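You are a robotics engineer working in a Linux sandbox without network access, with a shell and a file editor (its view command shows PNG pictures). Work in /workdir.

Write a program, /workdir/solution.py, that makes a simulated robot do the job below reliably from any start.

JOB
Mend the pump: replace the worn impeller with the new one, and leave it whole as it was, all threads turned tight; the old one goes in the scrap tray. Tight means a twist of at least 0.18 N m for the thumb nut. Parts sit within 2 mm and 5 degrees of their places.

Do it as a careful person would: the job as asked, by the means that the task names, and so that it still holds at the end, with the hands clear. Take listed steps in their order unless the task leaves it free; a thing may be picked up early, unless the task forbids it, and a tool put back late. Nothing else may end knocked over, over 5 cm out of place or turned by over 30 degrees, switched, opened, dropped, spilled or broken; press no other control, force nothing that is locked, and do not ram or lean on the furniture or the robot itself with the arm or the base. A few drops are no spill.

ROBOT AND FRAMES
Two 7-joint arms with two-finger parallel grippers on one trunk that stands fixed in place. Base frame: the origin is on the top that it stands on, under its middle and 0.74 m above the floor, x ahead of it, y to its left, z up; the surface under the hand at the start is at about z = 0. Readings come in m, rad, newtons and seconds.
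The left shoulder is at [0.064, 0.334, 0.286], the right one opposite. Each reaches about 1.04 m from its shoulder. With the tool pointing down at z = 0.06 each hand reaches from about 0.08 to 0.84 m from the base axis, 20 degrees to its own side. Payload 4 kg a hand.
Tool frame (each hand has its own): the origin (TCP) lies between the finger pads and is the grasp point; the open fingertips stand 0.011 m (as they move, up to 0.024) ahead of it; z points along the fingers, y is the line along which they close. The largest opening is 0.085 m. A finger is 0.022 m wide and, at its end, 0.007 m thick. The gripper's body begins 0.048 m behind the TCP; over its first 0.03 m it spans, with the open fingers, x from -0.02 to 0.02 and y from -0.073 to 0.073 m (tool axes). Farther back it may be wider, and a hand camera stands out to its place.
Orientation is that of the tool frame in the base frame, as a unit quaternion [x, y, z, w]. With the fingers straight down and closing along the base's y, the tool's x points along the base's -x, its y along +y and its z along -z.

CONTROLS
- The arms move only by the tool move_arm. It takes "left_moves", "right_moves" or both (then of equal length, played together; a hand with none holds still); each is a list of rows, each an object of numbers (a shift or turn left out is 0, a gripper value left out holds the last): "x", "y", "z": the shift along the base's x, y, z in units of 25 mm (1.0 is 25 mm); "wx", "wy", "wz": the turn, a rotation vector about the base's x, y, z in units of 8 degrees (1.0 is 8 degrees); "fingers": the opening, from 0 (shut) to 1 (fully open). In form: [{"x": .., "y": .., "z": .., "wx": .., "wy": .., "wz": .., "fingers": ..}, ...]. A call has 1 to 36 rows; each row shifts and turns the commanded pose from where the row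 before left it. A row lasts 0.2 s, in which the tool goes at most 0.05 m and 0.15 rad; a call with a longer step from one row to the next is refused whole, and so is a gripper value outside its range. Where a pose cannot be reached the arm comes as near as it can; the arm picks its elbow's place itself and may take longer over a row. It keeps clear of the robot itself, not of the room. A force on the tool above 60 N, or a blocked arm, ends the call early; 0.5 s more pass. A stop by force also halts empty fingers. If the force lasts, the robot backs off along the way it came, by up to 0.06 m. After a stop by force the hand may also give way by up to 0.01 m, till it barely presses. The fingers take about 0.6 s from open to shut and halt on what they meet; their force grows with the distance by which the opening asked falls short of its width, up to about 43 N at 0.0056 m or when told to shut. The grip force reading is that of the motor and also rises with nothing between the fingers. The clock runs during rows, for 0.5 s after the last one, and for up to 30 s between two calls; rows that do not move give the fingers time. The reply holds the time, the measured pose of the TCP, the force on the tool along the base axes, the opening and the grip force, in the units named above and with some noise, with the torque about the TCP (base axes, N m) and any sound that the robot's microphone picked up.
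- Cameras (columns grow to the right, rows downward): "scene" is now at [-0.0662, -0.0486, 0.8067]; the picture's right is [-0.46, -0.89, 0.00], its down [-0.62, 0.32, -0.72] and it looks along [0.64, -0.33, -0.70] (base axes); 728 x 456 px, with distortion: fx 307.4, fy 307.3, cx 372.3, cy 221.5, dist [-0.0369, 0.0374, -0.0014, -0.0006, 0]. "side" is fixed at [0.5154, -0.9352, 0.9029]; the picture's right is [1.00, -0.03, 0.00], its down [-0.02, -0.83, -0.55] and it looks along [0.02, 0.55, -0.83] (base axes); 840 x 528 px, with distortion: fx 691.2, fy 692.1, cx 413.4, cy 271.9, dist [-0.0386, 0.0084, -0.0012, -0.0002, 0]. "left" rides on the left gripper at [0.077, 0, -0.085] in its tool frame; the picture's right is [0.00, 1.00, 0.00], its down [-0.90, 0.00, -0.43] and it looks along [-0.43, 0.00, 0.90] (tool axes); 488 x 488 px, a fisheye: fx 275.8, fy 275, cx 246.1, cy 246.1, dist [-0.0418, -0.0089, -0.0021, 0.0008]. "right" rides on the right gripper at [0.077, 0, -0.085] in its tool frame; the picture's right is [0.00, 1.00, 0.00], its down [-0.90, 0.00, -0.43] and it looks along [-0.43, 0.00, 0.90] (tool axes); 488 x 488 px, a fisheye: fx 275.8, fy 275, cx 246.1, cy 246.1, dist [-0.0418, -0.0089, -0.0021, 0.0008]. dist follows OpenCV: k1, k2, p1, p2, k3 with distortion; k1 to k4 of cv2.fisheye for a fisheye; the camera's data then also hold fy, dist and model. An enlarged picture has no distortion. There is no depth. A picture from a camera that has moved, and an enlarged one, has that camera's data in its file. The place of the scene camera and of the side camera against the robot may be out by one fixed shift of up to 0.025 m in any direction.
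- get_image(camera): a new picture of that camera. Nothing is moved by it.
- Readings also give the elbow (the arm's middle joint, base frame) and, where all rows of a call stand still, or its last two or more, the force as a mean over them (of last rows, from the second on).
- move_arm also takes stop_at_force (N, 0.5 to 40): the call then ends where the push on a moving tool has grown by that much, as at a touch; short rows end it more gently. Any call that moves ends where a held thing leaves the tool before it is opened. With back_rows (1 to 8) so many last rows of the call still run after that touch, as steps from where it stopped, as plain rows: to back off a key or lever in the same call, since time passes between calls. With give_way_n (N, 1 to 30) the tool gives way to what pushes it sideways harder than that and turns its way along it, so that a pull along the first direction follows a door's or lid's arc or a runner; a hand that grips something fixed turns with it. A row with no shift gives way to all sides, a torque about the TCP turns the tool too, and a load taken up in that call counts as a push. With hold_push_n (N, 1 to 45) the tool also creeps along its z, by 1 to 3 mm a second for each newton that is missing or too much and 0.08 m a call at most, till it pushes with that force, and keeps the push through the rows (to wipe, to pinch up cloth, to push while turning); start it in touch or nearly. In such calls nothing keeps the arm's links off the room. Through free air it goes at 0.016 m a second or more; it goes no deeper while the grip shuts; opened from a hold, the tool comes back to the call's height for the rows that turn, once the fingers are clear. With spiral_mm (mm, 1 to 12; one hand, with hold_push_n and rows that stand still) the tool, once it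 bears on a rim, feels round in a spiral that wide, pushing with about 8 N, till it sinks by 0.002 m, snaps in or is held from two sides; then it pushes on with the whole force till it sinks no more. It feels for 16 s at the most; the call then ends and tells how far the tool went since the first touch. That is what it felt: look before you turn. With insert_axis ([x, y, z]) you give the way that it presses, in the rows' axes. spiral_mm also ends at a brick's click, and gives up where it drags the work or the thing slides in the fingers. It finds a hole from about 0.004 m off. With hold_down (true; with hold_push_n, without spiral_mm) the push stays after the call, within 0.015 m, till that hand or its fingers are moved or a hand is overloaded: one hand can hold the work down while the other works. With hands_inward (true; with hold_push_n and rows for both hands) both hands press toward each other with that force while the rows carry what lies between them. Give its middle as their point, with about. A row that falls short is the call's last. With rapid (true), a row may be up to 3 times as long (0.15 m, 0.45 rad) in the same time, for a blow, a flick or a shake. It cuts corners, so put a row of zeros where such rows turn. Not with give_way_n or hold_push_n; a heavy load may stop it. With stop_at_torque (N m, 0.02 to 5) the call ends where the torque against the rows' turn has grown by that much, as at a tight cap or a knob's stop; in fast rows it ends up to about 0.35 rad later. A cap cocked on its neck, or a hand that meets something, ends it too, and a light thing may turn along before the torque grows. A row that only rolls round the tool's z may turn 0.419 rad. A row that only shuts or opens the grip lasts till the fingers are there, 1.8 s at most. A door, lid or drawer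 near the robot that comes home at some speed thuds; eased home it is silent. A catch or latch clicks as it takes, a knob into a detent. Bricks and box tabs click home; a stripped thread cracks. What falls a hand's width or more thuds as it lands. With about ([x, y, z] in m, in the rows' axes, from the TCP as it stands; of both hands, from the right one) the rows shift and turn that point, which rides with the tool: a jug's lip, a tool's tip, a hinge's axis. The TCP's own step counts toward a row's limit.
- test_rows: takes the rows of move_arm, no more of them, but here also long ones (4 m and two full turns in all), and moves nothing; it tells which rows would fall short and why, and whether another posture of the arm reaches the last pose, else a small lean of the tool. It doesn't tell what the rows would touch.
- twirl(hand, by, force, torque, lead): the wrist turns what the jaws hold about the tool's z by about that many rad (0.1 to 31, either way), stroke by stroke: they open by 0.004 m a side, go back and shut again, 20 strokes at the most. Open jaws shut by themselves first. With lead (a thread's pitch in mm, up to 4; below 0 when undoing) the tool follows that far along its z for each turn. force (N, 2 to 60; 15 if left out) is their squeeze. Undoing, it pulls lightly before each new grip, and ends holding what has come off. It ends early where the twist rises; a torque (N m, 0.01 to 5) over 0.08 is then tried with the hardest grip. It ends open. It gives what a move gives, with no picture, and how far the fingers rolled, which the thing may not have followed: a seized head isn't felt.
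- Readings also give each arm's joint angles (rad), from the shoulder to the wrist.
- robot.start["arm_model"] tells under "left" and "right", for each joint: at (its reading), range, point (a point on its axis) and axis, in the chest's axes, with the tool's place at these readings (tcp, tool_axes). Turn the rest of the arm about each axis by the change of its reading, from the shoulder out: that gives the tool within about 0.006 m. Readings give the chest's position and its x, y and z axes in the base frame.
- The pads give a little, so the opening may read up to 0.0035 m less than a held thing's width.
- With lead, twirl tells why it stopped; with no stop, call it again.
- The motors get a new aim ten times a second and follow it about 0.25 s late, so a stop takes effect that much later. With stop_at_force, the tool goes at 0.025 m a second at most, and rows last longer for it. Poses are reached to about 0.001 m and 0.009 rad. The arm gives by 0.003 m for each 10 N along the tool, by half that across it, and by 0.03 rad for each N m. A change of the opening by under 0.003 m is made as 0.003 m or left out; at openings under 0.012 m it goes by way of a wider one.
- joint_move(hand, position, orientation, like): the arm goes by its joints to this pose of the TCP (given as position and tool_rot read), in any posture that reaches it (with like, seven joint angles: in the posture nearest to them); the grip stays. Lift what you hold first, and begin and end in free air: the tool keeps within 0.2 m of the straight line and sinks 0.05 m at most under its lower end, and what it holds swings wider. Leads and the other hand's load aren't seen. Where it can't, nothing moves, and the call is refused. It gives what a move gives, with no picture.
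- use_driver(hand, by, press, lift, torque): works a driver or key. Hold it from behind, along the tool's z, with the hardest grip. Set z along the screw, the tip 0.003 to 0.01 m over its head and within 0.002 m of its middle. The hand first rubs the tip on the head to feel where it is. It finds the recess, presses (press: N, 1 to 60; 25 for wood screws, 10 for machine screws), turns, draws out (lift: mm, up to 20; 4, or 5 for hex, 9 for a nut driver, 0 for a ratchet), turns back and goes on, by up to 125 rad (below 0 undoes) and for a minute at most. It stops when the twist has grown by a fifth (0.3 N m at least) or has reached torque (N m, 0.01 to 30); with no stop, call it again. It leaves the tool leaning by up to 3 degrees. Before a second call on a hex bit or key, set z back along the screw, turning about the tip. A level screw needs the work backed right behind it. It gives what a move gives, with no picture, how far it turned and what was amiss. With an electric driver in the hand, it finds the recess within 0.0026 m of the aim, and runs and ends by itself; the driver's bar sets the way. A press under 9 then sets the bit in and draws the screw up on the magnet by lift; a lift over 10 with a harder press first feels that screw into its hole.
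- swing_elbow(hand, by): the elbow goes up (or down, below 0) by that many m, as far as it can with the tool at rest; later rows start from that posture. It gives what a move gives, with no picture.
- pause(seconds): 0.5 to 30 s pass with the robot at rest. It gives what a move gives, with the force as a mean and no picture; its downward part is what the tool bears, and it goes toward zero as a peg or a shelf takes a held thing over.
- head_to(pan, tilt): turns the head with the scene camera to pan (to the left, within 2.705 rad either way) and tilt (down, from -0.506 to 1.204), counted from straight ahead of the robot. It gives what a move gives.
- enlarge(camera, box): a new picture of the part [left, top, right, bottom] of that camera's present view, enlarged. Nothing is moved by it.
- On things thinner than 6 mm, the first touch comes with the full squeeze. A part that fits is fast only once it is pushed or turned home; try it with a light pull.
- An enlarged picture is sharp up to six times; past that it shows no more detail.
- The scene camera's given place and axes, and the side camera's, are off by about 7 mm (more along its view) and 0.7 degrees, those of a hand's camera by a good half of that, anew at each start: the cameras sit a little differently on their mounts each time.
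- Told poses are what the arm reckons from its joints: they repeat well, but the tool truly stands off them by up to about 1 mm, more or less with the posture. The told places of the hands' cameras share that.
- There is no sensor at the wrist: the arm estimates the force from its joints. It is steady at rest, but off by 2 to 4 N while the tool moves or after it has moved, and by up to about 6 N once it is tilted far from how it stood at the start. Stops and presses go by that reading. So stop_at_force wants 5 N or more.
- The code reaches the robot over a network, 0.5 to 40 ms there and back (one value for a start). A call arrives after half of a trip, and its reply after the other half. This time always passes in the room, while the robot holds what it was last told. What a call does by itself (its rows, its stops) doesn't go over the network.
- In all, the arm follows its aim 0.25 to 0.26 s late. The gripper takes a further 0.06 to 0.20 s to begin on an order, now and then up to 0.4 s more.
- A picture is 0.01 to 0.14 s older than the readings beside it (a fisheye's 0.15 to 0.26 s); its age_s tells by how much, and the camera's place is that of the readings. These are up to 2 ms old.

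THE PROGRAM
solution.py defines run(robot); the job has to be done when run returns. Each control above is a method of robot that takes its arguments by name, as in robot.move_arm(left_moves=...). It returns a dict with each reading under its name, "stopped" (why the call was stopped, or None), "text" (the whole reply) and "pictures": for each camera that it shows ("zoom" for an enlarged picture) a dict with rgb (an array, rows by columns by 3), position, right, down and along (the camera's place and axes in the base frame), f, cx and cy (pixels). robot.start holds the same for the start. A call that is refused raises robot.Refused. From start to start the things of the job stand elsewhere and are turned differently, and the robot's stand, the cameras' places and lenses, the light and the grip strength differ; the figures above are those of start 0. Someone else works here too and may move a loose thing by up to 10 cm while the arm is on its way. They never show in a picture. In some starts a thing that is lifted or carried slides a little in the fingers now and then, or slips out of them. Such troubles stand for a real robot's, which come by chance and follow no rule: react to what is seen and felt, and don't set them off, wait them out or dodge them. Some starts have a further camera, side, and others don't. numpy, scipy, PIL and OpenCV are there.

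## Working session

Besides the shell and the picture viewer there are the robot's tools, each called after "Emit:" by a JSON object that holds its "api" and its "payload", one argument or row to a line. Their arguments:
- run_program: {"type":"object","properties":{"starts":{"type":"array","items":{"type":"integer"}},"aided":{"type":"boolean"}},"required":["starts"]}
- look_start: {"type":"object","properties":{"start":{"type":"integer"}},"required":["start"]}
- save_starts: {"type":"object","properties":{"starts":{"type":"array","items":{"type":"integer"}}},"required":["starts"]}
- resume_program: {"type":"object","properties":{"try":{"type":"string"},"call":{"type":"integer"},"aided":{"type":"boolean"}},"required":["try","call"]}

Start 0 reads:
t: 0.0
left_position: [0.4556, -0.0611, 0.4087]
left_tool_rot: [0.0, 1.0, 0.0, 0.0]
left_ft_force: [0.0, -0.1, -0.1]
left_wrist_torque: [0.02, 0.0, 0.0]
left_gripper_width: 0.0853
left_finger_force: 0.0
left_joint angles: [0.749, 0.665, -0.091, 0.581, 0.059, 1.897, 2.34]
left_elbow: [0.254, 0.1572, 0.6169]
right_position: [0.4334, -0.4539, 0.3556]
right_tool_rot: [0.0, 1.0, -0.001, 0.002]
right_ft_force: [-0.1, -0.1, -0.1]
right_wrist_torque: [0.0, -0.03, -0.01]
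right_gripper_width: 0.0853
right_finger_force: 0.1
right_joint angles: [0.52, 0.293, 1.145, 1.513, -0.267, 1.503, -2.515]
right_elbow: [0.1749, -0.275, 0.6869]
chest position: [0.0001, -0.0002, 0.2859]
chest axes: [[1.0, 0.0, 0.0], [0.0, 1.0, 0.0], [0.0, 0.0, 1.0]]
head pan, tilt: [-0.478, 0.771]
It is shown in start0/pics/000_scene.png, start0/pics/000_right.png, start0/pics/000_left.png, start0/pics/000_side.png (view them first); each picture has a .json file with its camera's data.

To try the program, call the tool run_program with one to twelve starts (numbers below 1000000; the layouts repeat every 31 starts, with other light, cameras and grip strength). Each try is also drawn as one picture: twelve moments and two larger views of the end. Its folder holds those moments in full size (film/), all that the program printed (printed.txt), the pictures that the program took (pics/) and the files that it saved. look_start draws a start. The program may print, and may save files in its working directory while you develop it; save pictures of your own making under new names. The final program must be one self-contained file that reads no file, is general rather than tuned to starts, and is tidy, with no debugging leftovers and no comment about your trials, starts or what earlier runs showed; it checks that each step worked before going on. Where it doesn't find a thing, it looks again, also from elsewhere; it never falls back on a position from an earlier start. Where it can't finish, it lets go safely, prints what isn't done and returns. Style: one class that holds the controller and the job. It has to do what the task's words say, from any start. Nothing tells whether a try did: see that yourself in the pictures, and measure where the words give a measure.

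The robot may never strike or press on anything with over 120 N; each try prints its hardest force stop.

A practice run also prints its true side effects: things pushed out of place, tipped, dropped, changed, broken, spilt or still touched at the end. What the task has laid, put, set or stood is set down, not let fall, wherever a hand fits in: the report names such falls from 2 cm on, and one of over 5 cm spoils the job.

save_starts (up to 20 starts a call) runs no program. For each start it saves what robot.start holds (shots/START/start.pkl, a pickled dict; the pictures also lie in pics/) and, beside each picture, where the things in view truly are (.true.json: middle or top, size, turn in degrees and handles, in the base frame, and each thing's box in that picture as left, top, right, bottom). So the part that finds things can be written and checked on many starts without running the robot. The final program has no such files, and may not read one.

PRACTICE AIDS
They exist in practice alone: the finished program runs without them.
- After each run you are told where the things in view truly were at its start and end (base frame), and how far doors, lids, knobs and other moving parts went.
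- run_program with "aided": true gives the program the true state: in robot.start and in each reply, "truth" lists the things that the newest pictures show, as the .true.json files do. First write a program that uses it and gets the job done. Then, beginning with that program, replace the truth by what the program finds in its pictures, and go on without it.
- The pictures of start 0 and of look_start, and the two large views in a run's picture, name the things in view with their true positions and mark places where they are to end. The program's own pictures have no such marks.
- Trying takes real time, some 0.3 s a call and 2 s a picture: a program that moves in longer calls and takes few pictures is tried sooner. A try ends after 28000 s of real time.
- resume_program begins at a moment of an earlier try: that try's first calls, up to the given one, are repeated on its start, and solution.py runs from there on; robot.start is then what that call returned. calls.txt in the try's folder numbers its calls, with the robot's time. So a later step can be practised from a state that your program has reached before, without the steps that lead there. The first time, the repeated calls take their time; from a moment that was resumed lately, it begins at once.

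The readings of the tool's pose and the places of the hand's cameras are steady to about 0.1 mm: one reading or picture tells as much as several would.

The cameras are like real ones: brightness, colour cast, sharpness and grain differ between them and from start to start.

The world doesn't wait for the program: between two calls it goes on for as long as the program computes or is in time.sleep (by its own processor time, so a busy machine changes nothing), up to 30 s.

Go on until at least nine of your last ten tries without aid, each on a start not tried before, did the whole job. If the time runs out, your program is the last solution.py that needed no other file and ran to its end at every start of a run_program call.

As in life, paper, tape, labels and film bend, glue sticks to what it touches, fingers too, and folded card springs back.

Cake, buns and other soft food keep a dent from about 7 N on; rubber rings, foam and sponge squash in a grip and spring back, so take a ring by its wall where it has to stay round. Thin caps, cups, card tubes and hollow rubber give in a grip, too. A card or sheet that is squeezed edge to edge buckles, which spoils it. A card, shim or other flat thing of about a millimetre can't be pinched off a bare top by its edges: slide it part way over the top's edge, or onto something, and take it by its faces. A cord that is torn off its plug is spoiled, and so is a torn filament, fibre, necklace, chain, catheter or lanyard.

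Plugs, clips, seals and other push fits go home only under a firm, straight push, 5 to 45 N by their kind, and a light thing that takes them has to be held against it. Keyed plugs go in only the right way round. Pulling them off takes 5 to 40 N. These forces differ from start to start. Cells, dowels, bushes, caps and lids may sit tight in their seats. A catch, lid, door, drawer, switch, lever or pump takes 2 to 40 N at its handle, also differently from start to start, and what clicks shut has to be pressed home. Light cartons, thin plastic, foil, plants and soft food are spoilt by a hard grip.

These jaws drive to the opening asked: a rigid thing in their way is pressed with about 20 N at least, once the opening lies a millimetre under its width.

```bash
cd /workdir; ls -laR . | head -50; cat start0/pics/*.json; nproc; python3 -c "import cv2, numpy, scipy, sys; print(cv2.__version__, numpy.__version__, scipy.__version__, sys.version)"
```

```text
.:
total 16
drwxr-xr-x  4 agent agent 4096 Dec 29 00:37 .
drwxr-xr-x 22 root  root  4096 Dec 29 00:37 ..
drwxr-xr-x  2 agent agent 4096 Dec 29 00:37 pics
drwxr-xr-x  3 agent agent 4096 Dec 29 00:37 start0

./pics:
total 8
drwxr-xr-x 2 agent agent 4096 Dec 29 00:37 .
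drwxr-xr-x 4 agent agent 4096 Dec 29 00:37 ..

./start0:
total 12
drwxr-xr-x 3 agent agent 4096 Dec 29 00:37 .
drwxr-xr-x 4 agent agent 4096 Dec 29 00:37 ..
drwxr-xr-x 2 agent agent 4096 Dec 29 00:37 pics

./start0/pics:
total 1600
drwxr-xr-x 2 agent agent   4096 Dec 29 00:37 .
drwxr-xr-x 3 agent agent   4096 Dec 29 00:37 ..
-rw-r--r-- 1 agent agent    274 Jan  1  1970 000_left.json
-rw-r--r-- 1 agent agent 268092 Jan  1  1970 000_left.png
-rw-r--r-- 1 agent agent    275 Jan  1  1970 000_right.json
-rw-r--r-- 1 agent agent 315219 Jan  1  1970 000_right.png
-rw-r--r-- 1 agent agent    280 Jan  1  1970 000_scene.json
-rw-r--r-- 1 agent agent 479767 Jan  1  1970 000_scene.png
-rw-r--r-- 1 agent agent    278 Jan  1  1970 000_side.json
-rw-r--r-- 1 agent agent 543562 Jan  1  1970 000_side.png
{"position": [0.3794, -0.0609, 0.4926], "right": [-0.0005, 1.0, 0.0008], "down": [0.9028, 0.0002, 0.4301], "along": [0.4301, 0.0009, -0.9028], "f": 275.8, "cx": 246.1, "cy": 246.1, "fy": 275.0, "dist": [-0.0418, -0.0089, -0.0021, 0.0008], "model": "fisheye", "age_s": 0.207}{"position": [0.356, -0.4535, 0.4397], "right": [-0.0003, 1.0, -0.0006], "down": [0.9011, 0.0006, 0.4337], "along": [0.4337, -0.0004, -0.9011], "f": 275.8, "cx": 246.1, "cy": 246.1, "fy": 275.0, "dist": [-0.0418, -0.0089, -0.0021, 0.0008], "model": "fisheye", "age_s": 0.223}{"position": [-0.0662, -0.0486, 0.8067], "right": [-0.4601, -0.8878, 0.0], "down": [-0.6194, 0.321, -0.7165], "along": [0.6361, -0.3297, -0.6976], "f": 307.4, "cx": 372.3, "cy": 221.5, "fy": 307.3, "dist": [-0.0369, 0.0374, -0.0014, -0.0006, 0], "model": "radial", "age_s": 0.023}{"position": [0.5154, -0.9352, 0.9029], "right": [0.9996, -0.0292, 0.0], "down": [-0.0244, -0.8339, -0.5514], "along": [0.0161, 0.5512, -0.8342], "f": 691.2, "cx": 413.4, "cy":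 271.9, "fy": 692.1, "dist": [-0.0386, 0.0084, -0.0012, -0.0002, 0], "model": "radial", "age_s": 0.04}2
4.12.0 2.3.5 1.16.1 3.13.15 (main, Aug  5 2026, 12:25:43) [GCC 15.3.0]
```

View /workdir/start0/pics/000_scene.png

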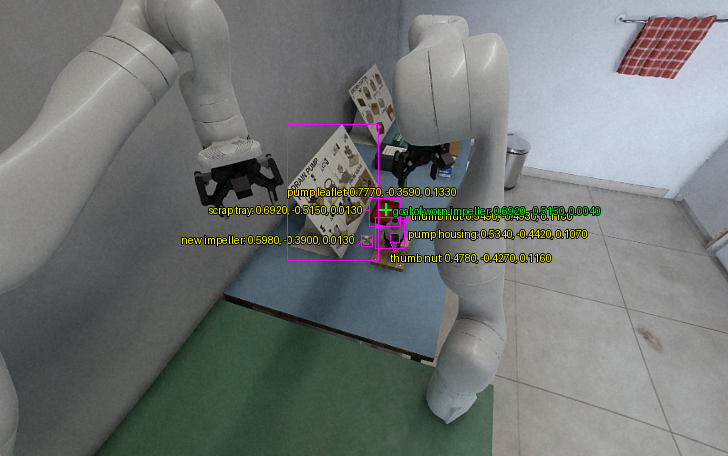

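View /workdir/start0/pics/000_right.png

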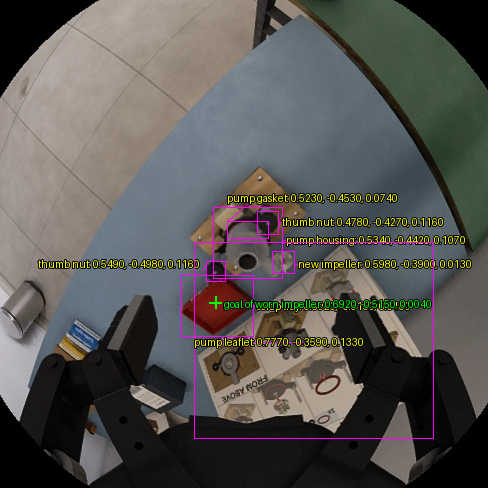

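View /workdir/start0/pics/000_left.png

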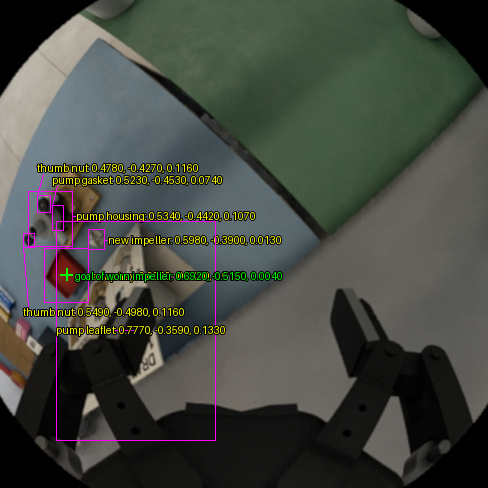

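View /workdir/start0/pics/000_side.png

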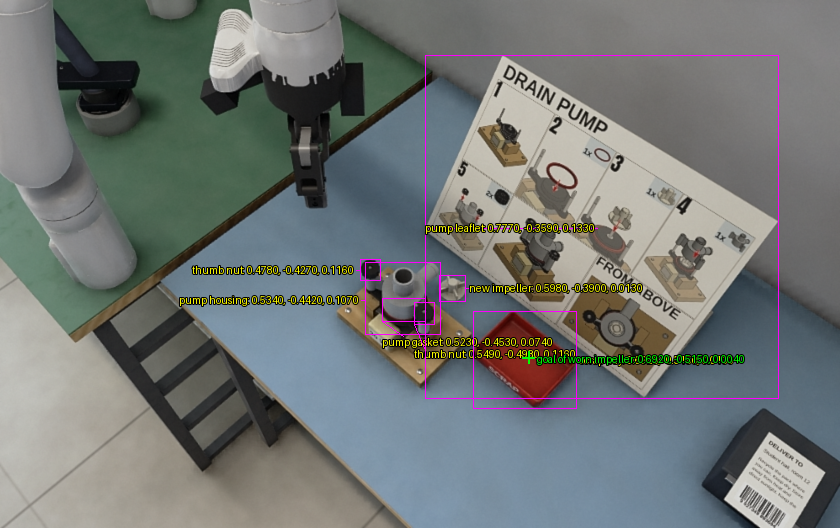

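Emit:
{"api": "save_starts", "payload": {
  "starts": [0,1,2,3,4,5,6,7,8,9,10,11,12,13,14,15,16,17,18,19]
}}

```text
shots/0: start.pkl, pics/000_scene.true.json, pics/000_right.true.json, pics/000_left.true.json, pics/000_side.true.json
shots/1: start.pkl, pics/000_scene.true.json, pics/000_right.true.json, pics/000_left.true.json, pics/000_side.true.json
shots/2: start.pkl, pics/000_scene.true.json, pics/000_right.true.json, pics/000_left.true.json, pics/000_side.true.json
shots/3: start.pkl, pics/000_scene.true.json, pics/000_right.true.json, pics/000_left.true.json, pics/000_side.true.json
shots/4: start.pkl, pics/000_scene.true.json, pics/000_right.true.json, pics/000_left.true.json, pics/000_side.true.json
shots/5: start.pkl, pics/000_scene.true.json, pics/000_right.true.json, pics/000_left.true.json, pics/000_side.true.json
shots/6: start.pkl, pics/000_scene.true.json, pics/000_right.true.json, pics/000_left.true.json, pics/000_side.true.json
shots/7: start.pkl, pics/000_scene.true.json, pics/000_right.true.json, pics/000_left.true.json, pics/000_side.true.json
shots/8: start.pkl, pics/000_scene.true.json, pics/000_right.true.json, pics/000_left.true.json, pics/000_side.true.json
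shots/9: start.pkl, pics/000_scene.true.json, pics/000_right.true.json, pics/000_left.true.json, pics/000_side.true.json
shots/10: start.pkl, pics/000_scene.true.json, pics/000_right.true.json, pics/000_left.true.json, pics/000_side.true.json
shots/11: start.pkl, pics/000_scene.true.json, pics/000_right.true.json, pics/000_left.true.json, pics/000_side.true.json
shots/12: start.pkl, pics/000_scene.true.json, pics/000_right.true.json, pics/000_left.true.json, pics/000_side.true.json
shots/13: start.pkl, pics/000_scene.true.json, pics/000_right.true.json, pics/000_left.true.json, pics/000_side.true.json
shots/14: start.pkl, pics/000_scene.true.json, pics/000_right.true.json, pics/000_left.true.json, pics/000_side.true.json
shots/15: start.pkl, pics/000_scene.true.json, pics/000_right.true.json, pics/000_left.true.json, pics/000_side.true.json
shots/16: start.pkl, pics/000_scene.true.json, pics/000_right.true.json, pics/000_left.true.json, pics/000_side.true.json
shots/17: start.pkl, pics/000_scene.true.json, pics/000_right.true.json, pics/000_left.true.json, pics/000_side.true.json
shots/18: start.pkl, pics/000_scene.true.json, pics/000_right.true.json, pics/000_left.true.json, pics/000_side.true.json
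shots/19: start.pkl, pics/000_scene.true.json, pics/000_right.true.json, pics/000_left.true.json, pics/000_side.true.json
```

Emit:
{"api": "save_starts", "payload": {
  "starts": [20,21,22,23,24,25,26,27,28,29,30]
}}

```text
shots/20: start.pkl, pics/000_scene.true.json, pics/000_right.true.json, pics/000_left.true.json, pics/000_side.true.json
shots/21: start.pkl, pics/000_scene.true.json, pics/000_right.true.json, pics/000_left.true.json, pics/000_side.true.json
shots/22: start.pkl, pics/000_scene.true.json, pics/000_right.true.json, pics/000_left.true.json, pics/000_side.true.json
shots/23: start.pkl, pics/000_scene.true.json, pics/000_right.true.json, pics/000_left.true.json, pics/000_side.true.json
shots/24: start.pkl, pics/000_scene.true.json, pics/000_right.true.json, pics/000_left.true.json, pics/000_side.true.json
shots/25: start.pkl, pics/000_scene.true.json, pics/000_right.true.json, pics/000_left.true.json, pics/000_side.true.json
shots/26: start.pkl, pics/000_scene.true.json, pics/000_right.true.json, pics/000_left.true.json, pics/000_side.true.json
shots/27: start.pkl, pics/000_scene.true.json, pics/000_right.true.json, pics/000_left.true.json, pics/000_side.true.json
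shots/28: start.pkl, pics/000_scene.true.json, pics/000_right.true.json, pics/000_left.true.json, pics/000_side.true.json
shots/29: start.pkl, pics/000_scene.true.json, pics/000_right.true.json, pics/000_left.true.json, pics/000_side.true.json
shots/30: start.pkl, pics/000_scene.true.json, pics/000_right.true.json, pics/000_left.true.json, pics/000_side.true.json
```

```bash
cd /workdir; ls shots/0 shots/0/pics; cat shots/0/pics/000_side.true.json; echo; python3 -c "
import pickle
d=pickle.load(open('shots/0/start.pkl','rb'))
for k,v in d.items():
    if k=='pictures':
        for c,p in v.items(): print(c,{a:(b.shape if a=='rgb' else b) for a,b in p.items()})
    else: print(k,repr(v))
"
```

```text
shots/0:
pics
start.pkl

shots/0/pics:
000_left.json
000_left.png
000_left.true.json
000_right.json
000_right.png
000_right.true.json
000_scene.json
000_scene.png
000_scene.true.json
000_side.json
000_side.png
000_side.true.json
{"time_s": 0.0, "things": [{"name": "pump gasket", "centre": [0.523, -0.453, 0.074], "size": [0.06, 0.06, 0.003], "yaw": -45.0, "tilt": 0, "foot_top_z": [0.072, 0.075], "box": [382, 298, 425, 321]}, {"name": "pump housing", "centre": [0.534, -0.442, 0.107], "size": [0.115, 0.09, 0.064], "yaw": -45.0, "tilt": 0, "foot_top_z": [0.075, 0.139], "box": [365, 262, 440, 334]}, {"name": "new impeller", "centre": [0.598, -0.39, 0.013], "size": [0.04, 0.04, 0.025], "yaw": 108.0, "tilt": 0, "foot_top_z": [0.0, 0.025], "box": [439, 275, 465, 301]}, {"name": "thumb nut", "centre": [0.478, -0.427, 0.116], "size": [0.026, 0.026, 0.014], "yaw": -45.0, "tilt": 0, "foot_top_z": [0.109, 0.123], "box": [360, 259, 380, 280]}, {"name": "thumb nut", "centre": [0.549, -0.498, 0.116], "size": [0.026, 0.026, 0.014], "yaw": -45.0, "tilt": 0, "foot_top_z": [0.109, 0.123], "box":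 [414, 302, 434, 324]}, {"name": "scrap tray", "top": [0.692, -0.515, 0.004], "size": [0.114, 0.084], "yaw": -46.0}, {"name": "scrap tray", "centre": [0.692, -0.515, 0.013], "size": [0.12, 0.09, 0.025], "yaw": -46.0, "tilt": 0, "foot_top_z": [0.0, 0.025], "box": [473, 311, 576, 408]}, {"name": "pump leaflet", "centre": [0.777, -0.359, 0.133], "size": [0.42, 0.193, 0.265], "yaw": -45.0, "tilt": 0, "foot_top_z": [0.0, 0.265], "box": [425, 55, 778, 398]}]}
stopped None
text 't: 0.0\nleft_position: [0.4556, -0.0611, 0.4087]\nleft_tool_rot: [0.0, 1.0, 0.0, 0.0]\nleft_ft_force: [0.0, -0.1, -0.1]\nleft_wrist_torque: [0.02, 0.0, 0.0]\nleft_gripper_width: 0.0853\nleft_finger_force: 0.0\nleft_joint angles: [0.749, 0.665, -0.091, 0.581, 0.059, 1.897, 2.34]\nleft_elbow: [0.254, 0.1572, 0.6169]\nright_position: [0.4334, -0.4539, 0.3556]\nright_tool_rot: [0.0, 1.0, -0.001, 0.002]\nright_ft_force: [-0.1, -0.1, -0.1]\nright_wrist_torque: [0.0, -0.03, -0.01]\nright_gripper_width: 0.0853\nright_finger_force: 0.1\nright_joint angles: [0.52, 0.293, 1.145, 1.513, -0.267, 1.503, -2.515]\nright_elbow: [0.1749, -0.275, 0.6869]\nchest position: [0.0001, -0.0002, 0.2859]\nchest axes: [[1.0, 0.0, 0.0], [0.0, 1.0, 0.0], [0.0, 0.0, 1.0]]\nhead pan, tilt: [-0.478, 0.771]'
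t 0.0
left_position [0.4556, -0.0611, 0.4087]
left_tool_rot [0.0, 1.0, 0.0, 0.0]
left_ft_force [0.0, -0.1, -0.1]
left_wrist_torque [0.02, 0.0, 0.0]
left_gripper_width 0.0853
left_finger_force 0.0
left_joint angles [0.749, 0.665, -0.091, 0.581, 0.059, 1.897, 2.34]
left_elbow [0.254, 0.1572, 0.6169]
right_position [0.4334, -0.4539, 0.3556]
right_tool_rot [0.0, 1.0, -0.001, 0.002]
right_ft_force [-0.1, -0.1, -0.1]
right_wrist_torque [0.0, -0.03, -0.01]
right_gripper_width 0.0853
right_finger_force 0.1
right_joint angles [0.52, 0.293, 1.145, 1.513, -0.267, 1.503, -2.515]
right_elbow [0.1749, -0.275, 0.6869]
chest position [0.0001, -0.0002, 0.2859]
chest axes [[1.0, 0.0, 0.0], [0.0, 1.0, 0.0], [0.0, 0.0, 1.0]]
head pan, tilt [-0.478, 0.771]
scene {'position': array([-0.0662, -0.0486,  0.8067]), 'right': array([-0.4601, -0.8878,  0.    ]), 'down': array([-0.6194,  0.321 , -0.7165]), 'along': array([ 0.6361, -0.3297, -0.6976]), 'f': 307.4, 'cx': 372.3, 'cy': 221.5, 'fy': 307.3, 'dist': array([-0.0369,  0.0374, -0.0014, -0.0006,  0.    ]), 'model': 'radial', 'age_s': 0.023, 'rgb': (456, 728, 3)}
right {'position': array([ 0.356 , -0.4535,  0.4397]), 'right': array([-3.e-04,  1.e+00, -6.e-04]), 'down': array([9.011e-01, 6.000e-04, 4.337e-01]), 'along': array([ 4.337e-01, -4.000e-04, -9.011e-01]), 'f': 275.8, 'cx': 246.1, 'cy': 246.1, 'fy': 275.0, 'dist': array([-0.0418, -0.0089, -0.0021,  0.0008]), 'model': 'fisheye', 'age_s': 0.223, 'rgb': (488, 488, 3)}
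left {'position': array([ 0.3794, -0.0609,  0.4926]), 'right': array([-5.e-04,  1.e+00,  8.e-04]), 'down': array([9.028e-01, 2.000e-04, 4.301e-01]), 'along': array([ 4.301e-01,  9.000e-04, -9.028e-01]), 'f': 275.8, 'cx': 246.1, 'cy': 246.1, 'fy': 275.0, 'dist': array([-0.0418, -0.0089, -0.0021,  0.0008]), 'model': 'fisheye', 'age_s': 0.207, 'rgb': (488, 488, 3)}
side {'position': array([ 0.5154, -0.9352,  0.9029]), 'right': array([ 0.9996, -0.0292,  0.    ]), 'down': array([-0.0244, -0.8339, -0.5514]), 'along': array([ 0.0161,  0.5512, -0.8342]), 'f': 691.2, 'cx': 413.4, 'cy': 271.9, 'fy': 692.1, 'dist': array([-0.0386,  0.0084, -0.0012, -0.0002,  0.    ]), 'model': 'radial', 'age_s': 0.04, 'rgb': (528, 840, 3)}
arm_model {'left': {'at': [0.74875, 0.66514, -0.09111, 0.58154, 0.05899, 1.897, 2.33996], 'range': [[-3.05433, 3.05433], [-2.19911, 2.19911], [-3.05433, 3.05433], [0.03491, 2.53073], [-3.05433, 3.05433], [-2.04204, 2.04204], [-3.05433, 3.05433]], 'point': [[0.06, 0.33, -0.1283], [0.0637, 0.3339, 0.0], [0.1631, 0.2502, 0.1656], [0.2536, 0.1575, 0.3314], [0.3863, 0.0113, 0.3985], [0.456, -0.061, 0.4324], [0.4557, -0.0611, 0.2649]], 'axis': [[0.0, 0.0, -1.0], [0.6808, 0.7325, 0.0], [0.4521, -0.4202, 0.7868], [0.7304, 0.6807, -0.0562], [0.659, -0.6807, 0.3199], [0.7185, 0.6955, -0.0003], [-0.0007, 0.0002, -1.0]], 'slides': [False, False, False, False, False, False, False], 'tcp': [0.4556, -0.061, 0.1229], 'tool_axes': [[-1.0, 0.0001, 0.0007], [0.0001, 1.0, 0.0002], [-0.0007, 0.0002, -1.0]]}, 'right': {'at': [0.51993, 0.29252, 1.14529, 1.51372, -0.26738, 1.50343, -2.51519], 'range': [[-3.05433, 3.05433], [-2.19911, 2.19911], [-3.05433, 3.05433], [0.03491, 2.53073], [-3.05433, 3.05433], [-2.04204, 2.04204], [-3.05433, 3.05433]], 'point': [[0.06, -0.33, -0.1283], [0.0627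, -0.3347, 0.0], [0.1185, -0.3101, 0.2015], [0.1747, -0.2749, 0.4012], [0.3467, -0.3918, 0.3862], [0.4324, -0.4536, 0.3794], [0.4331, -0.4536, 0.212]], 'axis': [[0.0, 0.0, 1.0], [-0.4968, 0.8679, 0.0], [-0.2503, -0.1433, -0.9575], [0.5519, 0.7914, -0.2627], [-0.8084, 0.5851, 0.0641], [0.5863, 0.8101, 0.001], [-0.0032, 0.001, 1.0]], 'slides': [False, False, False, False, False, False, False], 'tcp': [0.4335, -0.4538, 0.0699], 'tool_axes': [[-1.0, 0.0002, -0.0032], [0.0002, 1.0, -0.001], [0.0032, -0.001, -1.0]]}}
```

```bash
cd /workdir; cat > lst.py <<'E'
import pickle, json, glob, os
for s in range(31):
    d=pickle.load(open(f'shots/{s}/start.pkl','rb'))
    T={}
    for f in glob.glob(f'shots/{s}/pics/*.true.json'):
        for t in json.load(open(f))['things']:
            if 'centre' in t:
                T[(t['name'],tuple(t['centre']))]=t
    print('==',s,list(d['pictures']),'L',d['left_position'],'R',d['right_position'],d['head pan, tilt'],d['chest position'])
    for k in sorted(T):
        t=T[k]; print('   ',t['name'],t['centre'],t['size'],t['yaw'],t['tilt'],t['foot_top_z'])
E
python3 lst.py
```

```text
== 0 ['scene', 'right', 'left', 'side'] L [0.4556, -0.0611, 0.4087] R [0.4334, -0.4539, 0.3556] [-0.478, 0.771] [0.0001, -0.0002, 0.2859]
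    new impeller [0.598, -0.39, 0.013] [0.04, 0.04, 0.025] 108.0 0 [0.0, 0.025]
    pump gasket [0.523, -0.453, 0.074] [0.06, 0.06, 0.003] -45.0 0 [0.072, 0.075]
    pump housing [0.534, -0.442, 0.107] [0.115, 0.09, 0.064] -45.0 0 [0.075, 0.139]
    pump leaflet [0.777, -0.359, 0.133] [0.42, 0.193, 0.265] -45.0 0 [0.0, 0.265]
    scrap tray [0.692, -0.515, 0.013] [0.12, 0.09, 0.025] -46.0 0 [0.0, 0.025]
    thumb nut [0.478, -0.427, 0.116] [0.026, 0.026, 0.014] -45.0 0 [0.109, 0.123]
    thumb nut [0.549, -0.498, 0.116] [0.026, 0.026, 0.014] -45.0 0 [0.109, 0.123]
== 1 ['scene', 'right', 'left', 'side'] L [0.4527, -0.0825, 0.3476] R [0.4145, -0.4703, 0.4066] [-0.782, 0.836] [-0.0001, 0.0, 0.2857]
    new impeller [0.363, -0.352, 0.013] [0.04, 0.04, 0.025] -104.0 0 [0.0, 0.025]
    pump gasket [0.523, -0.453, 0.074] [0.06, 0.06, 0.003] -45.0 0 [0.072, 0.075]
    pump housing [0.534, -0.442, 0.107] [0.115, 0.09, 0.064] -45.0 0 [0.075, 0.139]
    pump leaflet [0.641, -0.218, 0.133] [0.42, 0.193, 0.265] -49.0 0 [0.0, 0.265]
    thumb nut [0.478, -0.427, 0.116] [0.026, 0.026, 0.014] -45.0 0 [0.109, 0.123]
    thumb nut [0.549, -0.498, 0.116] [0.026, 0.026, 0.014] -45.0 0 [0.109, 0.123]
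== 2 ['scene', 'right', 'left', 'side'] L [0.4149, 0.4424, 0.322] R [0.3761, 0.0038, 0.377] [0.885, 0.92] [-0.0001, 0.0001, 0.2857]
    new impeller [0.412, 0.385, 0.013] [0.04, 0.04, 0.025] -32.0 0 [0.0, 0.025]
    pump gasket [0.524, 0.523, 0.074] [0.06, 0.06, 0.003] 45.0 0 [0.072, 0.075]
    pump housing [0.512, 0.534, 0.107] [0.115, 0.09, 0.064] 45.0 0 [0.075, 0.139]
    pump leaflet [0.288, 0.644, 0.133] [0.42, 0.193, 0.265] 49.0 0 [0.0, 0.265]
    scrap tray [0.652, 0.659, 0.013] [0.12, 0.09, 0.025] 37.0 0 [0.0, 0.025]
    thumb nut [0.498, 0.478, 0.116] [0.026, 0.026, 0.014] 45.0 0 [0.109, 0.123]
    thumb nut [0.568, 0.549, 0.116] [0.026, 0.026, 0.014] 45.0 0 [0.109, 0.123]
== 3 ['scene', 'right', 'left', 'side'] L [0.54, -0.0625, 0.2945] R [0.3863, -0.4389, 0.4142] [-0.773, 0.724] [0.0001, -0.0, 0.2859]
    new impeller [0.398, -0.325, 0.013] [0.04, 0.04, 0.025] -112.0 0 [0.0, 0.025]
    pump gasket [0.523, -0.453, 0.074] [0.06, 0.06, 0.003] -45.0 0 [0.072, 0.075]
    pump housing [0.534, -0.442, 0.107] [0.115, 0.09, 0.064] -45.0 0 [0.075, 0.139]
    pump leaflet [0.656, -0.201, 0.133] [0.42, 0.193, 0.265] -33.0 0 [0.0, 0.265]
    thumb nut [0.478, -0.427, 0.116] [0.026, 0.026, 0.014] -45.0 0 [0.109, 0.123]
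    thumb nut [0.549, -0.498, 0.116] [0.026, 0.026, 0.014] -45.0 0 [0.109, 0.123]
== 4 ['scene', 'right', 'left', 'side'] L [0.4554, -0.0573, 0.3693] R [0.3805, -0.4983, 0.3161] [-0.869, 0.848] [-0.0001, -0.0001, 0.286]
    new impeller [0.501, -0.319, 0.013] [0.04, 0.04, 0.025] 19.0 0 [0.0, 0.025]
    pump gasket [0.558, -0.489, 0.074] [0.06, 0.06, 0.003] -45.0 0 [0.072, 0.075]
    pump housing [0.569, -0.477, 0.107] [0.115, 0.09, 0.064] -45.0 0 [0.075, 0.139]
    scrap tray [0.658, -0.633, 0.013] [0.12, 0.09, 0.025] -43.0 0 [0.0, 0.025]
    thumb nut [0.513, -0.462, 0.116] [0.026, 0.026, 0.014] -45.0 0 [0.109, 0.123]
    thumb nut [0.584, -0.533, 0.116] [0.026, 0.026, 0.014] -45.0 0 [0.109, 0.123]
== 5 ['scene', 'right', 'left', 'side'] L [0.37, -0.0703, 0.3722] R [0.437, -0.4499, 0.332] [-0.227, 0.719] [0.0, -0.0001, 0.286]
    new impeller [0.426, -0.441, 0.013] [0.04, 0.04, 0.025] -117.0 0 [0.0, 0.025]
    pump gasket [0.558, -0.418, 0.074] [0.06, 0.06, 0.003] -45.0 0 [0.072, 0.075]
    pump housing [0.569, -0.406, 0.107] [0.115, 0.09, 0.064] -45.0 0 [0.075, 0.139]
    pump leaflet [0.772, -0.328, 0.133] [0.42, 0.193, 0.265] -48.0 0 [0.0, 0.265]
    scrap tray [0.67, -0.534, 0.013] [0.12, 0.09, 0.025] 73.0 0 [0.0, 0.025]
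    thumb nut [0.513, -0.392, 0.116] [0.026, 0.026, 0.014] -45.0 0 [0.109, 0.123]
    thumb nut [0.584, -0.462, 0.116] [0.026, 0.026, 0.014] -45.0 0 [0.109, 0.123]
== 6 ['scene', 'right', 'left', 'side'] L [0.4598, -0.0081, 0.3697] R [0.4237, -0.5998, 0.3168] [-0.742, 0.822] [-0.0001, 0.0, 0.2859]
    new impeller [0.651, -0.296, 0.013] [0.04, 0.04, 0.025] 25.0 0 [0.0, 0.025]
    pump gasket [0.558, -0.418, 0.074] [0.06, 0.06, 0.003] -45.0 0 [0.072, 0.075]
    pump housing [0.569, -0.406, 0.107] [0.115, 0.09, 0.064] -45.0 0 [0.075, 0.139]
    scrap tray [0.706, -0.51, 0.013] [0.12, 0.09, 0.025] -42.0 0 [0.0, 0.025]
    thumb nut [0.513, -0.392, 0.116] [0.026, 0.026, 0.014] -45.0 0 [0.109, 0.123]
    thumb nut [0.584, -0.462, 0.116] [0.026, 0.026, 0.014] -45.0 0 [0.109, 0.123]
== 7 ['scene', 'right', 'left', 'side'] L [0.4542, -0.0712, 0.4106] R [0.309, -0.3404, 0.415] [-0.78, 0.764] [-0.0, 0.0, 0.2858]
    new impeller [0.459, -0.293, 0.013] [0.04, 0.04, 0.025] 173.0 0 [0.0, 0.025]
    pump gasket [0.558, -0.418, 0.074] [0.06, 0.06, 0.003] -45.0 0 [0.072, 0.075]
    pump housing [0.569, -0.406, 0.107] [0.115, 0.09, 0.064] -45.0 0 [0.075, 0.139]
    pump leaflet [0.667, -0.204, 0.133] [0.42, 0.193, 0.265] -44.0 0 [0.0, 0.265]
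    thumb nut [0.513, -0.392, 0.116] [0.026, 0.026, 0.014] -45.0 0 [0.109, 0.123]
    thumb nut [0.584, -0.462, 0.116] [0.026, 0.026, 0.014] -45.0 0 [0.109, 0.123]
== 8 ['scene', 'right', 'left', 'side'] L [0.5416, -0.0433, 0.2943] R [0.4294, -0.4576, 0.3889] [-0.213, 0.749] [-0.0001, -0.0003, 0.2858]
    new impeller [0.536, -0.585, 0.013] [0.04, 0.04, 0.025] -92.0 0 [0.0, 0.025]
    pump gasket [0.558, -0.418, 0.074] [0.06, 0.06, 0.003] -45.0 0 [0.072, 0.075]
    pump housing [0.569, -0.406, 0.107] [0.115, 0.09, 0.064] -45.0 0 [0.075, 0.139]
    pump leaflet [0.767, -0.252, 0.133] [0.42, 0.193, 0.265] -61.0 0 [0.0, 0.265]
    thumb nut [0.513, -0.392, 0.116] [0.026, 0.026, 0.014] -45.0 0 [0.109, 0.123]
    thumb nut [0.584, -0.462, 0.116] [0.026, 0.026, 0.014] -45.0 0 [0.109, 0.123]
== 9 ['scene', 'right', 'left', 'side'] L [0.3695, -0.0716, 0.3863] R [0.3685, -0.5071, 0.4018] [-0.763, 0.951] [-0.0001, 0.0002, 0.2857]
    new impeller [0.426, -0.345, 0.013] [0.04, 0.04, 0.025] 101.0 0 [0.0, 0.025]
    pump gasket [0.523, -0.453, 0.074] [0.06, 0.06, 0.003] -45.0 0 [0.072, 0.075]
    pump housing [0.534, -0.442, 0.107] [0.115, 0.09, 0.064] -45.0 0 [0.075, 0.139]
    thumb nut [0.478, -0.427, 0.116] [0.026, 0.026, 0.014] -45.0 0 [0.109, 0.123]
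    thumb nut [0.549, -0.498, 0.116] [0.026, 0.026, 0.014] -45.0 0 [0.109, 0.123]
== 10 ['scene', 'right', 'left', 'side'] L [0.4594, -0.008, 0.3976] R [0.3783, -0.5704, 0.3479] [-0.429, 0.75] [0.0, 0.0001, 0.2859]
    new impeller [0.316, -0.423, 0.013] [0.04, 0.04, 0.025] -43.0 0 [0.0, 0.025]
    pump gasket [0.558, -0.489, 0.074] [0.06, 0.06, 0.003] -45.0 0 [0.072, 0.075]
    pump housing [0.569, -0.477, 0.107] [0.115, 0.09, 0.064] -45.0 0 [0.075, 0.139]
    scrap tray [0.651, -0.652, 0.013] [0.12, 0.09, 0.025] -70.0 0 [0.0, 0.025]
    thumb nut [0.513, -0.462, 0.116] [0.026, 0.026, 0.014] -45.0 0 [0.109, 0.123]
    thumb nut [0.584, -0.533, 0.116] [0.026, 0.026, 0.014] -45.0 0 [0.109, 0.123]
== 11 ['scene', 'right', 'left', 'side'] L [0.4598, -0.0121, 0.4168] R [0.3757, -0.4782, 0.3225] [-0.909, 0.869] [-0.0001, -0.0001, 0.2859]
    new impeller [0.381, -0.293, 0.013] [0.04, 0.04, 0.025] 89.0 0 [0.0, 0.025]
    pump gasket [0.523, -0.453, 0.074] [0.06, 0.06, 0.003] -45.0 0 [0.072, 0.075]
    pump housing [0.534, -0.442, 0.107] [0.115, 0.09, 0.064] -45.0 0 [0.075, 0.139]
    pump leaflet [0.68, -0.246, 0.133] [0.42, 0.193, 0.265] -50.0 0 [0.0, 0.265]
    thumb nut [0.478, -0.427, 0.116] [0.026, 0.026, 0.014] -45.0 0 [0.109, 0.123]
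    thumb nut [0.549, -0.498, 0.116] [0.026, 0.026, 0.014] -45.0 0 [0.109, 0.123]
== 12 ['scene', 'right', 'left', 'side'] L [0.5399, -0.059, 0.3191] R [0.3571, -0.5163, 0.3512] [-0.396, 0.712] [-0.0002, 0.0001, 0.2859]
    new impeller [0.533, -0.564, 0.013] [0.04, 0.04, 0.025] -157.0 0 [0.0, 0.025]
    pump gasket [0.558, -0.418, 0.074] [0.06, 0.06, 0.003] -45.0 0 [0.072, 0.075]
    pump housing [0.569, -0.406, 0.107] [0.115, 0.09, 0.064] -45.0 0 [0.075, 0.139]
    pump leaflet [0.746, -0.247, 0.133] [0.42, 0.193, 0.265] -55.0 0 [0.0, 0.265]
    thumb nut [0.513, -0.392, 0.116] [0.026, 0.026, 0.014] -45.0 0 [0.109, 0.123]
    thumb nut [0.584, -0.462, 0.116] [0.026, 0.026, 0.014] -45.0 0 [0.109, 0.123]
== 13 ['scene', 'right', 'left', 'side'] L [0.3684, -0.0746, 0.4164] R [0.3315, -0.4302, 0.422] [-0.489, 0.792] [0.0001, 0.0001, 0.2859]
    new impeller [0.441, -0.42, 0.013] [0.04, 0.04, 0.025] 101.0 0 [0.0, 0.025]
    pump gasket [0.593, -0.453, 0.074] [0.06, 0.06, 0.003] -45.0 0 [0.072, 0.075]
    pump housing [0.605, -0.442, 0.107] [0.115, 0.09, 0.064] -45.0 0 [0.075, 0.139]
    thumb nut [0.549, -0.427, 0.116] [0.026, 0.026, 0.014] -45.0 0 [0.109, 0.123]
    thumb nut [0.619, -0.498, 0.116] [0.026, 0.026, 0.014] -45.0 0 [0.109, 0.123]
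== 14 ['scene', 'right', 'left', 'side'] L [0.3698, -0.065, 0.4242] R [0.4016, -0.4818, 0.3793] [-0.726, 1.033] [-0.0, -0.0, 0.2859]
    new impeller [0.466, -0.276, 0.013] [0.04, 0.04, 0.025] 162.0 0 [0.0, 0.025]
    pump gasket [0.523, -0.453, 0.074] [0.06, 0.06, 0.003] -45.0 0 [0.072, 0.075]
    pump housing [0.534, -0.442, 0.107] [0.115, 0.09, 0.064] -45.0 0 [0.075, 0.139]
    thumb nut [0.478, -0.427, 0.116] [0.026, 0.026, 0.014] -45.0 0 [0.109, 0.123]
    thumb nut [0.549, -0.498, 0.116] [0.026, 0.026, 0.014] -45.0 0 [0.109, 0.123]
== 15 ['scene', 'right', 'left', 'side'] L [0.5417, -0.0442, 0.2943] R [0.3724, -0.5215, 0.4217] [-0.653, 0.761] [0.0002, 0.0, 0.2856]
    new impeller [0.423, -0.447, 0.013] [0.04, 0.04, 0.025] 152.0 0 [0.0, 0.025]
    pump gasket [0.593, -0.453, 0.074] [0.06, 0.06, 0.003] -45.0 0 [0.072, 0.075]
    pump housing [0.605, -0.442, 0.107] [0.115, 0.09, 0.064] -45.0 0 [0.075, 0.139]
    pump leaflet [0.763, -0.295, 0.133] [0.42, 0.193, 0.265] -44.0 0 [0.0, 0.265]
    thumb nut [0.549, -0.427, 0.116] [0.026, 0.026, 0.014] -45.0 0 [0.109, 0.123]
    thumb nut [0.619, -0.498, 0.116] [0.026, 0.026, 0.014] -45.0 0 [0.109, 0.123]
== 16 ['scene', 'right', 'left', 'side'] L [0.4525, -0.0829, 0.3519] R [0.4148, -0.4672, 0.3781] [-0.705, 0.887] [0.0001, 0.0001, 0.2859]
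    new impeller [0.559, -0.35, 0.013] [0.04, 0.04, 0.025] 58.0 0 [0.0, 0.025]
    pump gasket [0.523, -0.453, 0.074] [0.06, 0.06, 0.003] -45.0 0 [0.072, 0.075]
    pump housing [0.534, -0.442, 0.107] [0.115, 0.09, 0.064] -45.0 0 [0.075, 0.139]
    pump leaflet [0.672, -0.199, 0.133] [0.42, 0.193, 0.265] -58.0 0 [0.0, 0.265]
    thumb nut [0.478, -0.427, 0.116] [0.026, 0.026, 0.014] -45.0 0 [0.109, 0.123]
    thumb nut [0.549, -0.498, 0.116] [0.026, 0.026, 0.014] -45.0 0 [0.109, 0.123]
== 17 ['scene', 'right', 'left', 'side'] L [0.5417, -0.0468, 0.3272] R [0.4341, -0.4525, 0.3518] [-0.656, 0.616] [-0.0, 0.0001, 0.2858]
    new impeller [0.416, -0.405, 0.013] [0.04, 0.04, 0.025] 67.0 0 [0.0, 0.025]
    pump gasket [0.558, -0.418, 0.074] [0.06, 0.06, 0.003] -45.0 0 [0.072, 0.075]
    pump housing [0.569, -0.406, 0.107] [0.115, 0.09, 0.064] -45.0 0 [0.075, 0.139]
    pump leaflet [0.714, -0.197, 0.133] [0.42, 0.193, 0.265] -45.0 0 [0.0, 0.265]
    thumb nut [0.513, -0.392, 0.116] [0.026, 0.026, 0.014] -45.0 0 [0.109, 0.123]
    thumb nut [0.584, -0.462, 0.116] [0.026, 0.026, 0.014] -45.0 0 [0.109, 0.123]
== 18 ['scene', 'right', 'left', 'side'] L [0.5436, -0.0047, 0.294] R [0.4157, -0.4695, 0.3752] [-0.485, 0.707] [0.0001, 0.0, 0.2857]
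    new impeller [0.623, -0.388, 0.013] [0.04, 0.04, 0.025] 108.0 0 [0.0, 0.025]
    pump gasket [0.558, -0.489, 0.074] [0.06, 0.06, 0.003] -45.0 0 [0.072, 0.075]
    pump housing [0.569, -0.477, 0.107] [0.115, 0.09, 0.064] -45.0 0 [0.075, 0.139]
    pump leaflet [0.798, -0.291, 0.133] [0.42, 0.193, 0.265] -41.0 0 [0.0, 0.265]
    thumb nut [0.513, -0.462, 0.116] [0.026, 0.026, 0.014] -45.0 0 [0.109, 0.123]
    thumb nut [0.584, -0.533, 0.116] [0.026, 0.026, 0.014] -45.0 0 [0.109, 0.123]
== 19 ['scene', 'right', 'left', 'side'] L [0.5377, -0.0773, 0.2939] R [0.3906, -0.4902, 0.4054] [-0.375, 0.864] [-0.0002, -0.0002, 0.286]
    new impeller [0.453, -0.474, 0.013] [0.04, 0.04, 0.025] 72.0 0 [0.0, 0.025]
    pump gasket [0.558, -0.418, 0.074] [0.06, 0.06, 0.003] -45.0 0 [0.072, 0.075]
    pump housing [0.569, -0.406, 0.107] [0.115, 0.09, 0.064] -45.0 0 [0.075, 0.139]
    pump leaflet [0.829, -0.296, 0.133] [0.42, 0.193, 0.265] -42.0 0 [0.0, 0.265]
    thumb nut [0.513, -0.392, 0.116] [0.026, 0.026, 0.014] -45.0 0 [0.109, 0.123]
    thumb nut [0.584, -0.462, 0.116] [0.026, 0.026, 0.014] -45.0 0 [0.109, 0.123]
== 20 ['scene', 'right', 'left', 'side'] L [0.543, -0.0128, 0.3467] R [0.3891, -0.4901, 0.3181] [-0.485, 0.859] [0.0001, 0.0002, 0.2858]
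    new impeller [0.43, -0.472, 0.013] [0.04, 0.04, 0.025] -157.0 0 [0.0, 0.025]
    pump gasket [0.558, -0.418, 0.074] [0.06, 0.06, 0.003] -45.0 0 [0.072, 0.075]
    pump housing [0.569, -0.406, 0.107] [0.115, 0.09, 0.064] -45.0 0 [0.075, 0.139]
    pump leaflet [0.746, -0.304, 0.133] [0.42, 0.193, 0.265] -47.0 0 [0.0, 0.265]
    scrap tray [0.63, -0.59, 0.013] [0.12, 0.09, 0.025] -53.0 0 [0.0, 0.025]
    thumb nut [0.513, -0.392, 0.116] [0.026, 0.026, 0.014] -45.0 0 [0.109, 0.123]
    thumb nut [0.584, -0.462, 0.116] [0.026, 0.026, 0.014] -45.0 0 [0.109, 0.123]
== 21 ['scene', 'right', 'left', 'side'] L [0.4584, -0.0372, 0.4145] R [0.3102, -0.4463, 0.4051] [-0.55, 0.855] [0.0001, 0.0, 0.2859]
    new impeller [0.308, -0.404, 0.013] [0.04, 0.04, 0.025] -72.0 0 [0.0, 0.025]
    pump gasket [0.523, -0.453, 0.074] [0.06, 0.06, 0.003] -45.0 0 [0.072, 0.075]
    pump housing [0.534, -0.442, 0.107] [0.115, 0.09, 0.064] -45.0 0 [0.075, 0.139]
    thumb nut [0.478, -0.427, 0.116] [0.026, 0.026, 0.014] -45.0 0 [0.109, 0.123]
    thumb nut [0.549, -0.498, 0.116] [0.026, 0.026, 0.014] -45.0 0 [0.109, 0.123]
== 22 ['scene', 'right', 'left', 'side'] L [0.459, -0.0348, 0.4148] R [0.396, -0.4406, 0.3224] [-0.464, 0.648] [0.0, 0.0001, 0.2858]
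    new impeller [0.356, -0.464, 0.013] [0.04, 0.04, 0.025] -15.0 0 [0.0, 0.025]
    pump gasket [0.523, -0.453, 0.074] [0.06, 0.06, 0.003] -45.0 0 [0.072, 0.075]
    pump housing [0.534, -0.442, 0.107] [0.115, 0.09, 0.064] -45.0 0 [0.075, 0.139]
    thumb nut [0.478, -0.427, 0.116] [0.026, 0.026, 0.014] -45.0 0 [0.109, 0.123]
    thumb nut [0.549, -0.498, 0.116] [0.026, 0.026, 0.014] -45.0 0 [0.109, 0.123]
== 23 ['scene', 'right', 'left', 'side'] L [0.4593, -0.0306, 0.3664] R [0.3953, -0.5342, 0.4072] [-0.63, 0.737] [0.0, 0.0, 0.2857]
    new impeller [0.52, -0.627, 0.013] [0.04, 0.04, 0.025] 177.0 0 [0.0, 0.025]
    pump gasket [0.523, -0.453, 0.074] [0.06, 0.06, 0.003] -45.0 0 [0.072, 0.075]
    pump housing [0.534, -0.442, 0.107] [0.115, 0.09, 0.064] -45.0 0 [0.075, 0.139]
    thumb nut [0.478, -0.427, 0.116] [0.026, 0.026, 0.014] -45.0 0 [0.109, 0.123]
    thumb nut [0.549, -0.498, 0.116] [0.026, 0.026, 0.014] -45.0 0 [0.109, 0.123]
== 24 ['scene', 'right', 'left', 'side'] L [0.4591, -0.0305, 0.4189] R [0.3086, -0.447, 0.4204] [-0.499, 0.785] [-0.0001, 0.0, 0.2858]
    new impeller [0.551, -0.313, 0.013] [0.04, 0.04, 0.025] -167.0 0 [0.0, 0.025]
    pump gasket [0.593, -0.453, 0.074] [0.06, 0.06, 0.003] -45.0 0 [0.072, 0.075]
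    pump housing [0.605, -0.442, 0.107] [0.115, 0.09, 0.064] -45.0 0 [0.075, 0.139]
    thumb nut [0.549, -0.427, 0.116] [0.026, 0.026, 0.014] -45.0 0 [0.109, 0.123]
    thumb nut [0.619, -0.498, 0.116] [0.026, 0.026, 0.014] -45.0 0 [0.109, 0.123]
== 25 ['scene', 'right', 'left', 'side'] L [0.5428, -0.0139, 0.3166] R [0.4674, -0.5523, 0.3387] [-1.014, 0.979] [-0.0001, 0.0, 0.2857]
    new impeller [0.369, -0.437, 0.013] [0.04, 0.04, 0.025] -100.0 0 [0.0, 0.025]
    pump gasket [0.523, -0.453, 0.074] [0.06, 0.06, 0.003] -45.0 0 [0.072, 0.075]
    pump housing [0.534, -0.442, 0.107] [0.115, 0.09, 0.064] -45.0 0 [0.075, 0.139]
    pump leaflet [0.661, -0.208, 0.133] [0.42, 0.193, 0.265] -53.0 0 [0.0, 0.265]
    scrap tray [0.706, -0.612, 0.013] [0.12, 0.09, 0.025] -42.0 0 [0.0, 0.025]
    thumb nut [0.478, -0.427, 0.116] [0.026, 0.026, 0.014] -45.0 0 [0.109, 0.123]
    thumb nut [0.549, -0.498, 0.116] [0.026, 0.026, 0.014] -45.0 0 [0.109, 0.123]
== 26 ['scene', 'right', 'left', 'side'] L [0.4523, -0.0815, 0.3266] R [0.381, -0.446, 0.3212] [-0.265, 0.895] [-0.0002, 0.0001, 0.2859]
    new impeller [0.416, -0.371, 0.013] [0.04, 0.04, 0.025] 134.0 0 [0.0, 0.025]
    pump gasket [0.593, -0.453, 0.074] [0.06, 0.06, 0.003] -45.0 0 [0.072, 0.075]
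    pump housing [0.605, -0.442, 0.107] [0.115, 0.09, 0.064] -45.0 0 [0.075, 0.139]
    thumb nut [0.549, -0.427, 0.116] [0.026, 0.026, 0.014] -45.0 0 [0.109, 0.123]
    thumb nut [0.619, -0.498, 0.116] [0.026, 0.026, 0.014] -45.0 0 [0.109, 0.123]
== 27 ['scene', 'right', 'left', 'side'] L [0.3714, -0.0601, 0.3337] R [0.3449, -0.5237, 0.402] [-0.585, 0.817] [-0.0001, -0.0001, 0.2858]
    new impeller [0.445, -0.297, 0.013] [0.04, 0.04, 0.025] -64.0 0 [0.0, 0.025]
    pump gasket [0.593, -0.453, 0.074] [0.06, 0.06, 0.003] -45.0 0 [0.072, 0.075]
    pump housing [0.605, -0.442, 0.107] [0.115, 0.09, 0.064] -45.0 0 [0.075, 0.139]
    thumb nut [0.549, -0.427, 0.116] [0.026, 0.026, 0.014] -45.0 0 [0.109, 0.123]
    thumb nut [0.619, -0.498, 0.116] [0.026, 0.026, 0.014] -45.0 0 [0.109, 0.123]
== 28 ['scene', 'right', 'left', 'side'] L [0.4586, -0.0225, 0.3797] R [0.3578, -0.5451, 0.3803] [-0.663, 0.625] [0.0001, -0.0, 0.2858]
    new impeller [0.626, -0.503, 0.013] [0.04, 0.04, 0.025] -139.0 0 [0.0, 0.025]
    pump gasket [0.487, -0.489, 0.074] [0.06, 0.06, 0.003] -45.0 0 [0.072, 0.075]
    pump housing [0.499, -0.477, 0.107] [0.115, 0.09, 0.064] -45.0 0 [0.075, 0.139]
    pump leaflet [0.658, -0.28, 0.133] [0.42, 0.193, 0.265] -45.0 0 [0.0, 0.265]
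    scrap tray [0.557, -0.678, 0.013] [0.12, 0.09, 0.025] -60.0 0 [0.0, 0.025]
    thumb nut [0.443, -0.462, 0.116] [0.026, 0.026, 0.014] -45.0 0 [0.109, 0.123]
    thumb nut [0.513, -0.533, 0.116] [0.026, 0.026, 0.014] -45.0 0 [0.109, 0.123]
== 29 ['scene', 'right', 'left', 'side'] L [0.4569, -0.0526, 0.4055] R [0.454, -0.5621, 0.3175] [-0.862, 0.757] [0.0003, -0.0, 0.2858]
    new impeller [0.344, -0.434, 0.013] [0.04, 0.04, 0.025] -15.0 0 [0.0, 0.025]
    pump gasket [0.523, -0.524, 0.074] [0.06, 0.06, 0.003] -45.0 0 [0.072, 0.075]
    pump housing [0.534, -0.512, 0.107] [0.115, 0.09, 0.064] -45.0 0 [0.075, 0.139]
    pump leaflet [0.679, -0.34, 0.133] [0.42, 0.193, 0.265] -37.0 0 [0.0, 0.265]
    scrap tray [0.627, -0.703, 0.013] [0.12, 0.09, 0.025] -67.0 0 [0.0, 0.025]
    thumb nut [0.478, -0.498, 0.116] [0.026, 0.026, 0.014] -45.0 0 [0.109, 0.123]
    thumb nut [0.549, -0.569, 0.116] [0.026, 0.026, 0.014] -45.0 0 [0.109, 0.123]
== 30 ['scene', 'right', 'left', 'side'] L [0.5427, -0.0313, 0.3364] R [0.4354, -0.4513, 0.3241] [-0.309, 0.726] [0.0, -0.0, 0.2858]
    new impeller [0.421, -0.298, 0.013] [0.04, 0.04, 0.025] 50.0 0 [0.0, 0.025]
    pump gasket [0.523, -0.453, 0.074] [0.06, 0.06, 0.003] -45.0 0 [0.072, 0.075]
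    pump housing [0.534, -0.442, 0.107] [0.115, 0.09, 0.064] -45.0 0 [0.075, 0.139]
    pump leaflet [0.677, -0.239, 0.133] [0.42, 0.193, 0.265] -29.0 0 [0.0, 0.265]
    scrap tray [0.682, -0.565, 0.013] [0.12, 0.09, 0.025] -29.0 0 [0.0, 0.025]
    thumb nut [0.478, -0.427, 0.116] [0.026, 0.026, 0.014] -45.0 0 [0.109, 0.123]
    thumb nut [0.549, -0.498, 0.116] [0.026, 0.026, 0.014] -45.0 0 [0.109, 0.123]
```

```bash
cd /workdir; mkdir -p v; cat > mont.py <<'E'
import pickle, cv2, numpy as np, sys
def mont(ims, cols, name):
    h=max(i.shape[0] for i in ims); w=max(i.shape[1] for i in ims)
    rows=(len(ims)+cols-1)//cols
    M=np.zeros((rows*h,cols*w,3),np.uint8)
    for k,i in enumerate(ims):
        M[k//cols*h:k//cols*h+i.shape[0],k%cols*w:k%cols*w+i.shape[1]]=i
    cv2.imwrite(name,M)
if __name__=='__main__':
    for cam in ['side','scene']:
      for g in range(0,31,12):
        ims=[]
        for s in range(g,min(31,g+12)):
            d=pickle.load(open(f'shots/{s}/start.pkl','rb'))
            im=d['pictures'][cam]['rgb'][:,:,::-1].copy()
            im=cv2.resize(im,(630,396))
            cv2.putText(im,str(s),(5,25),0,0.8,(0,255,255),2)
            ims.append(im)
        mont(ims,3,f'v/{cam}{g}.png')
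E
python3 mont.py
```

```text
(no output)
```

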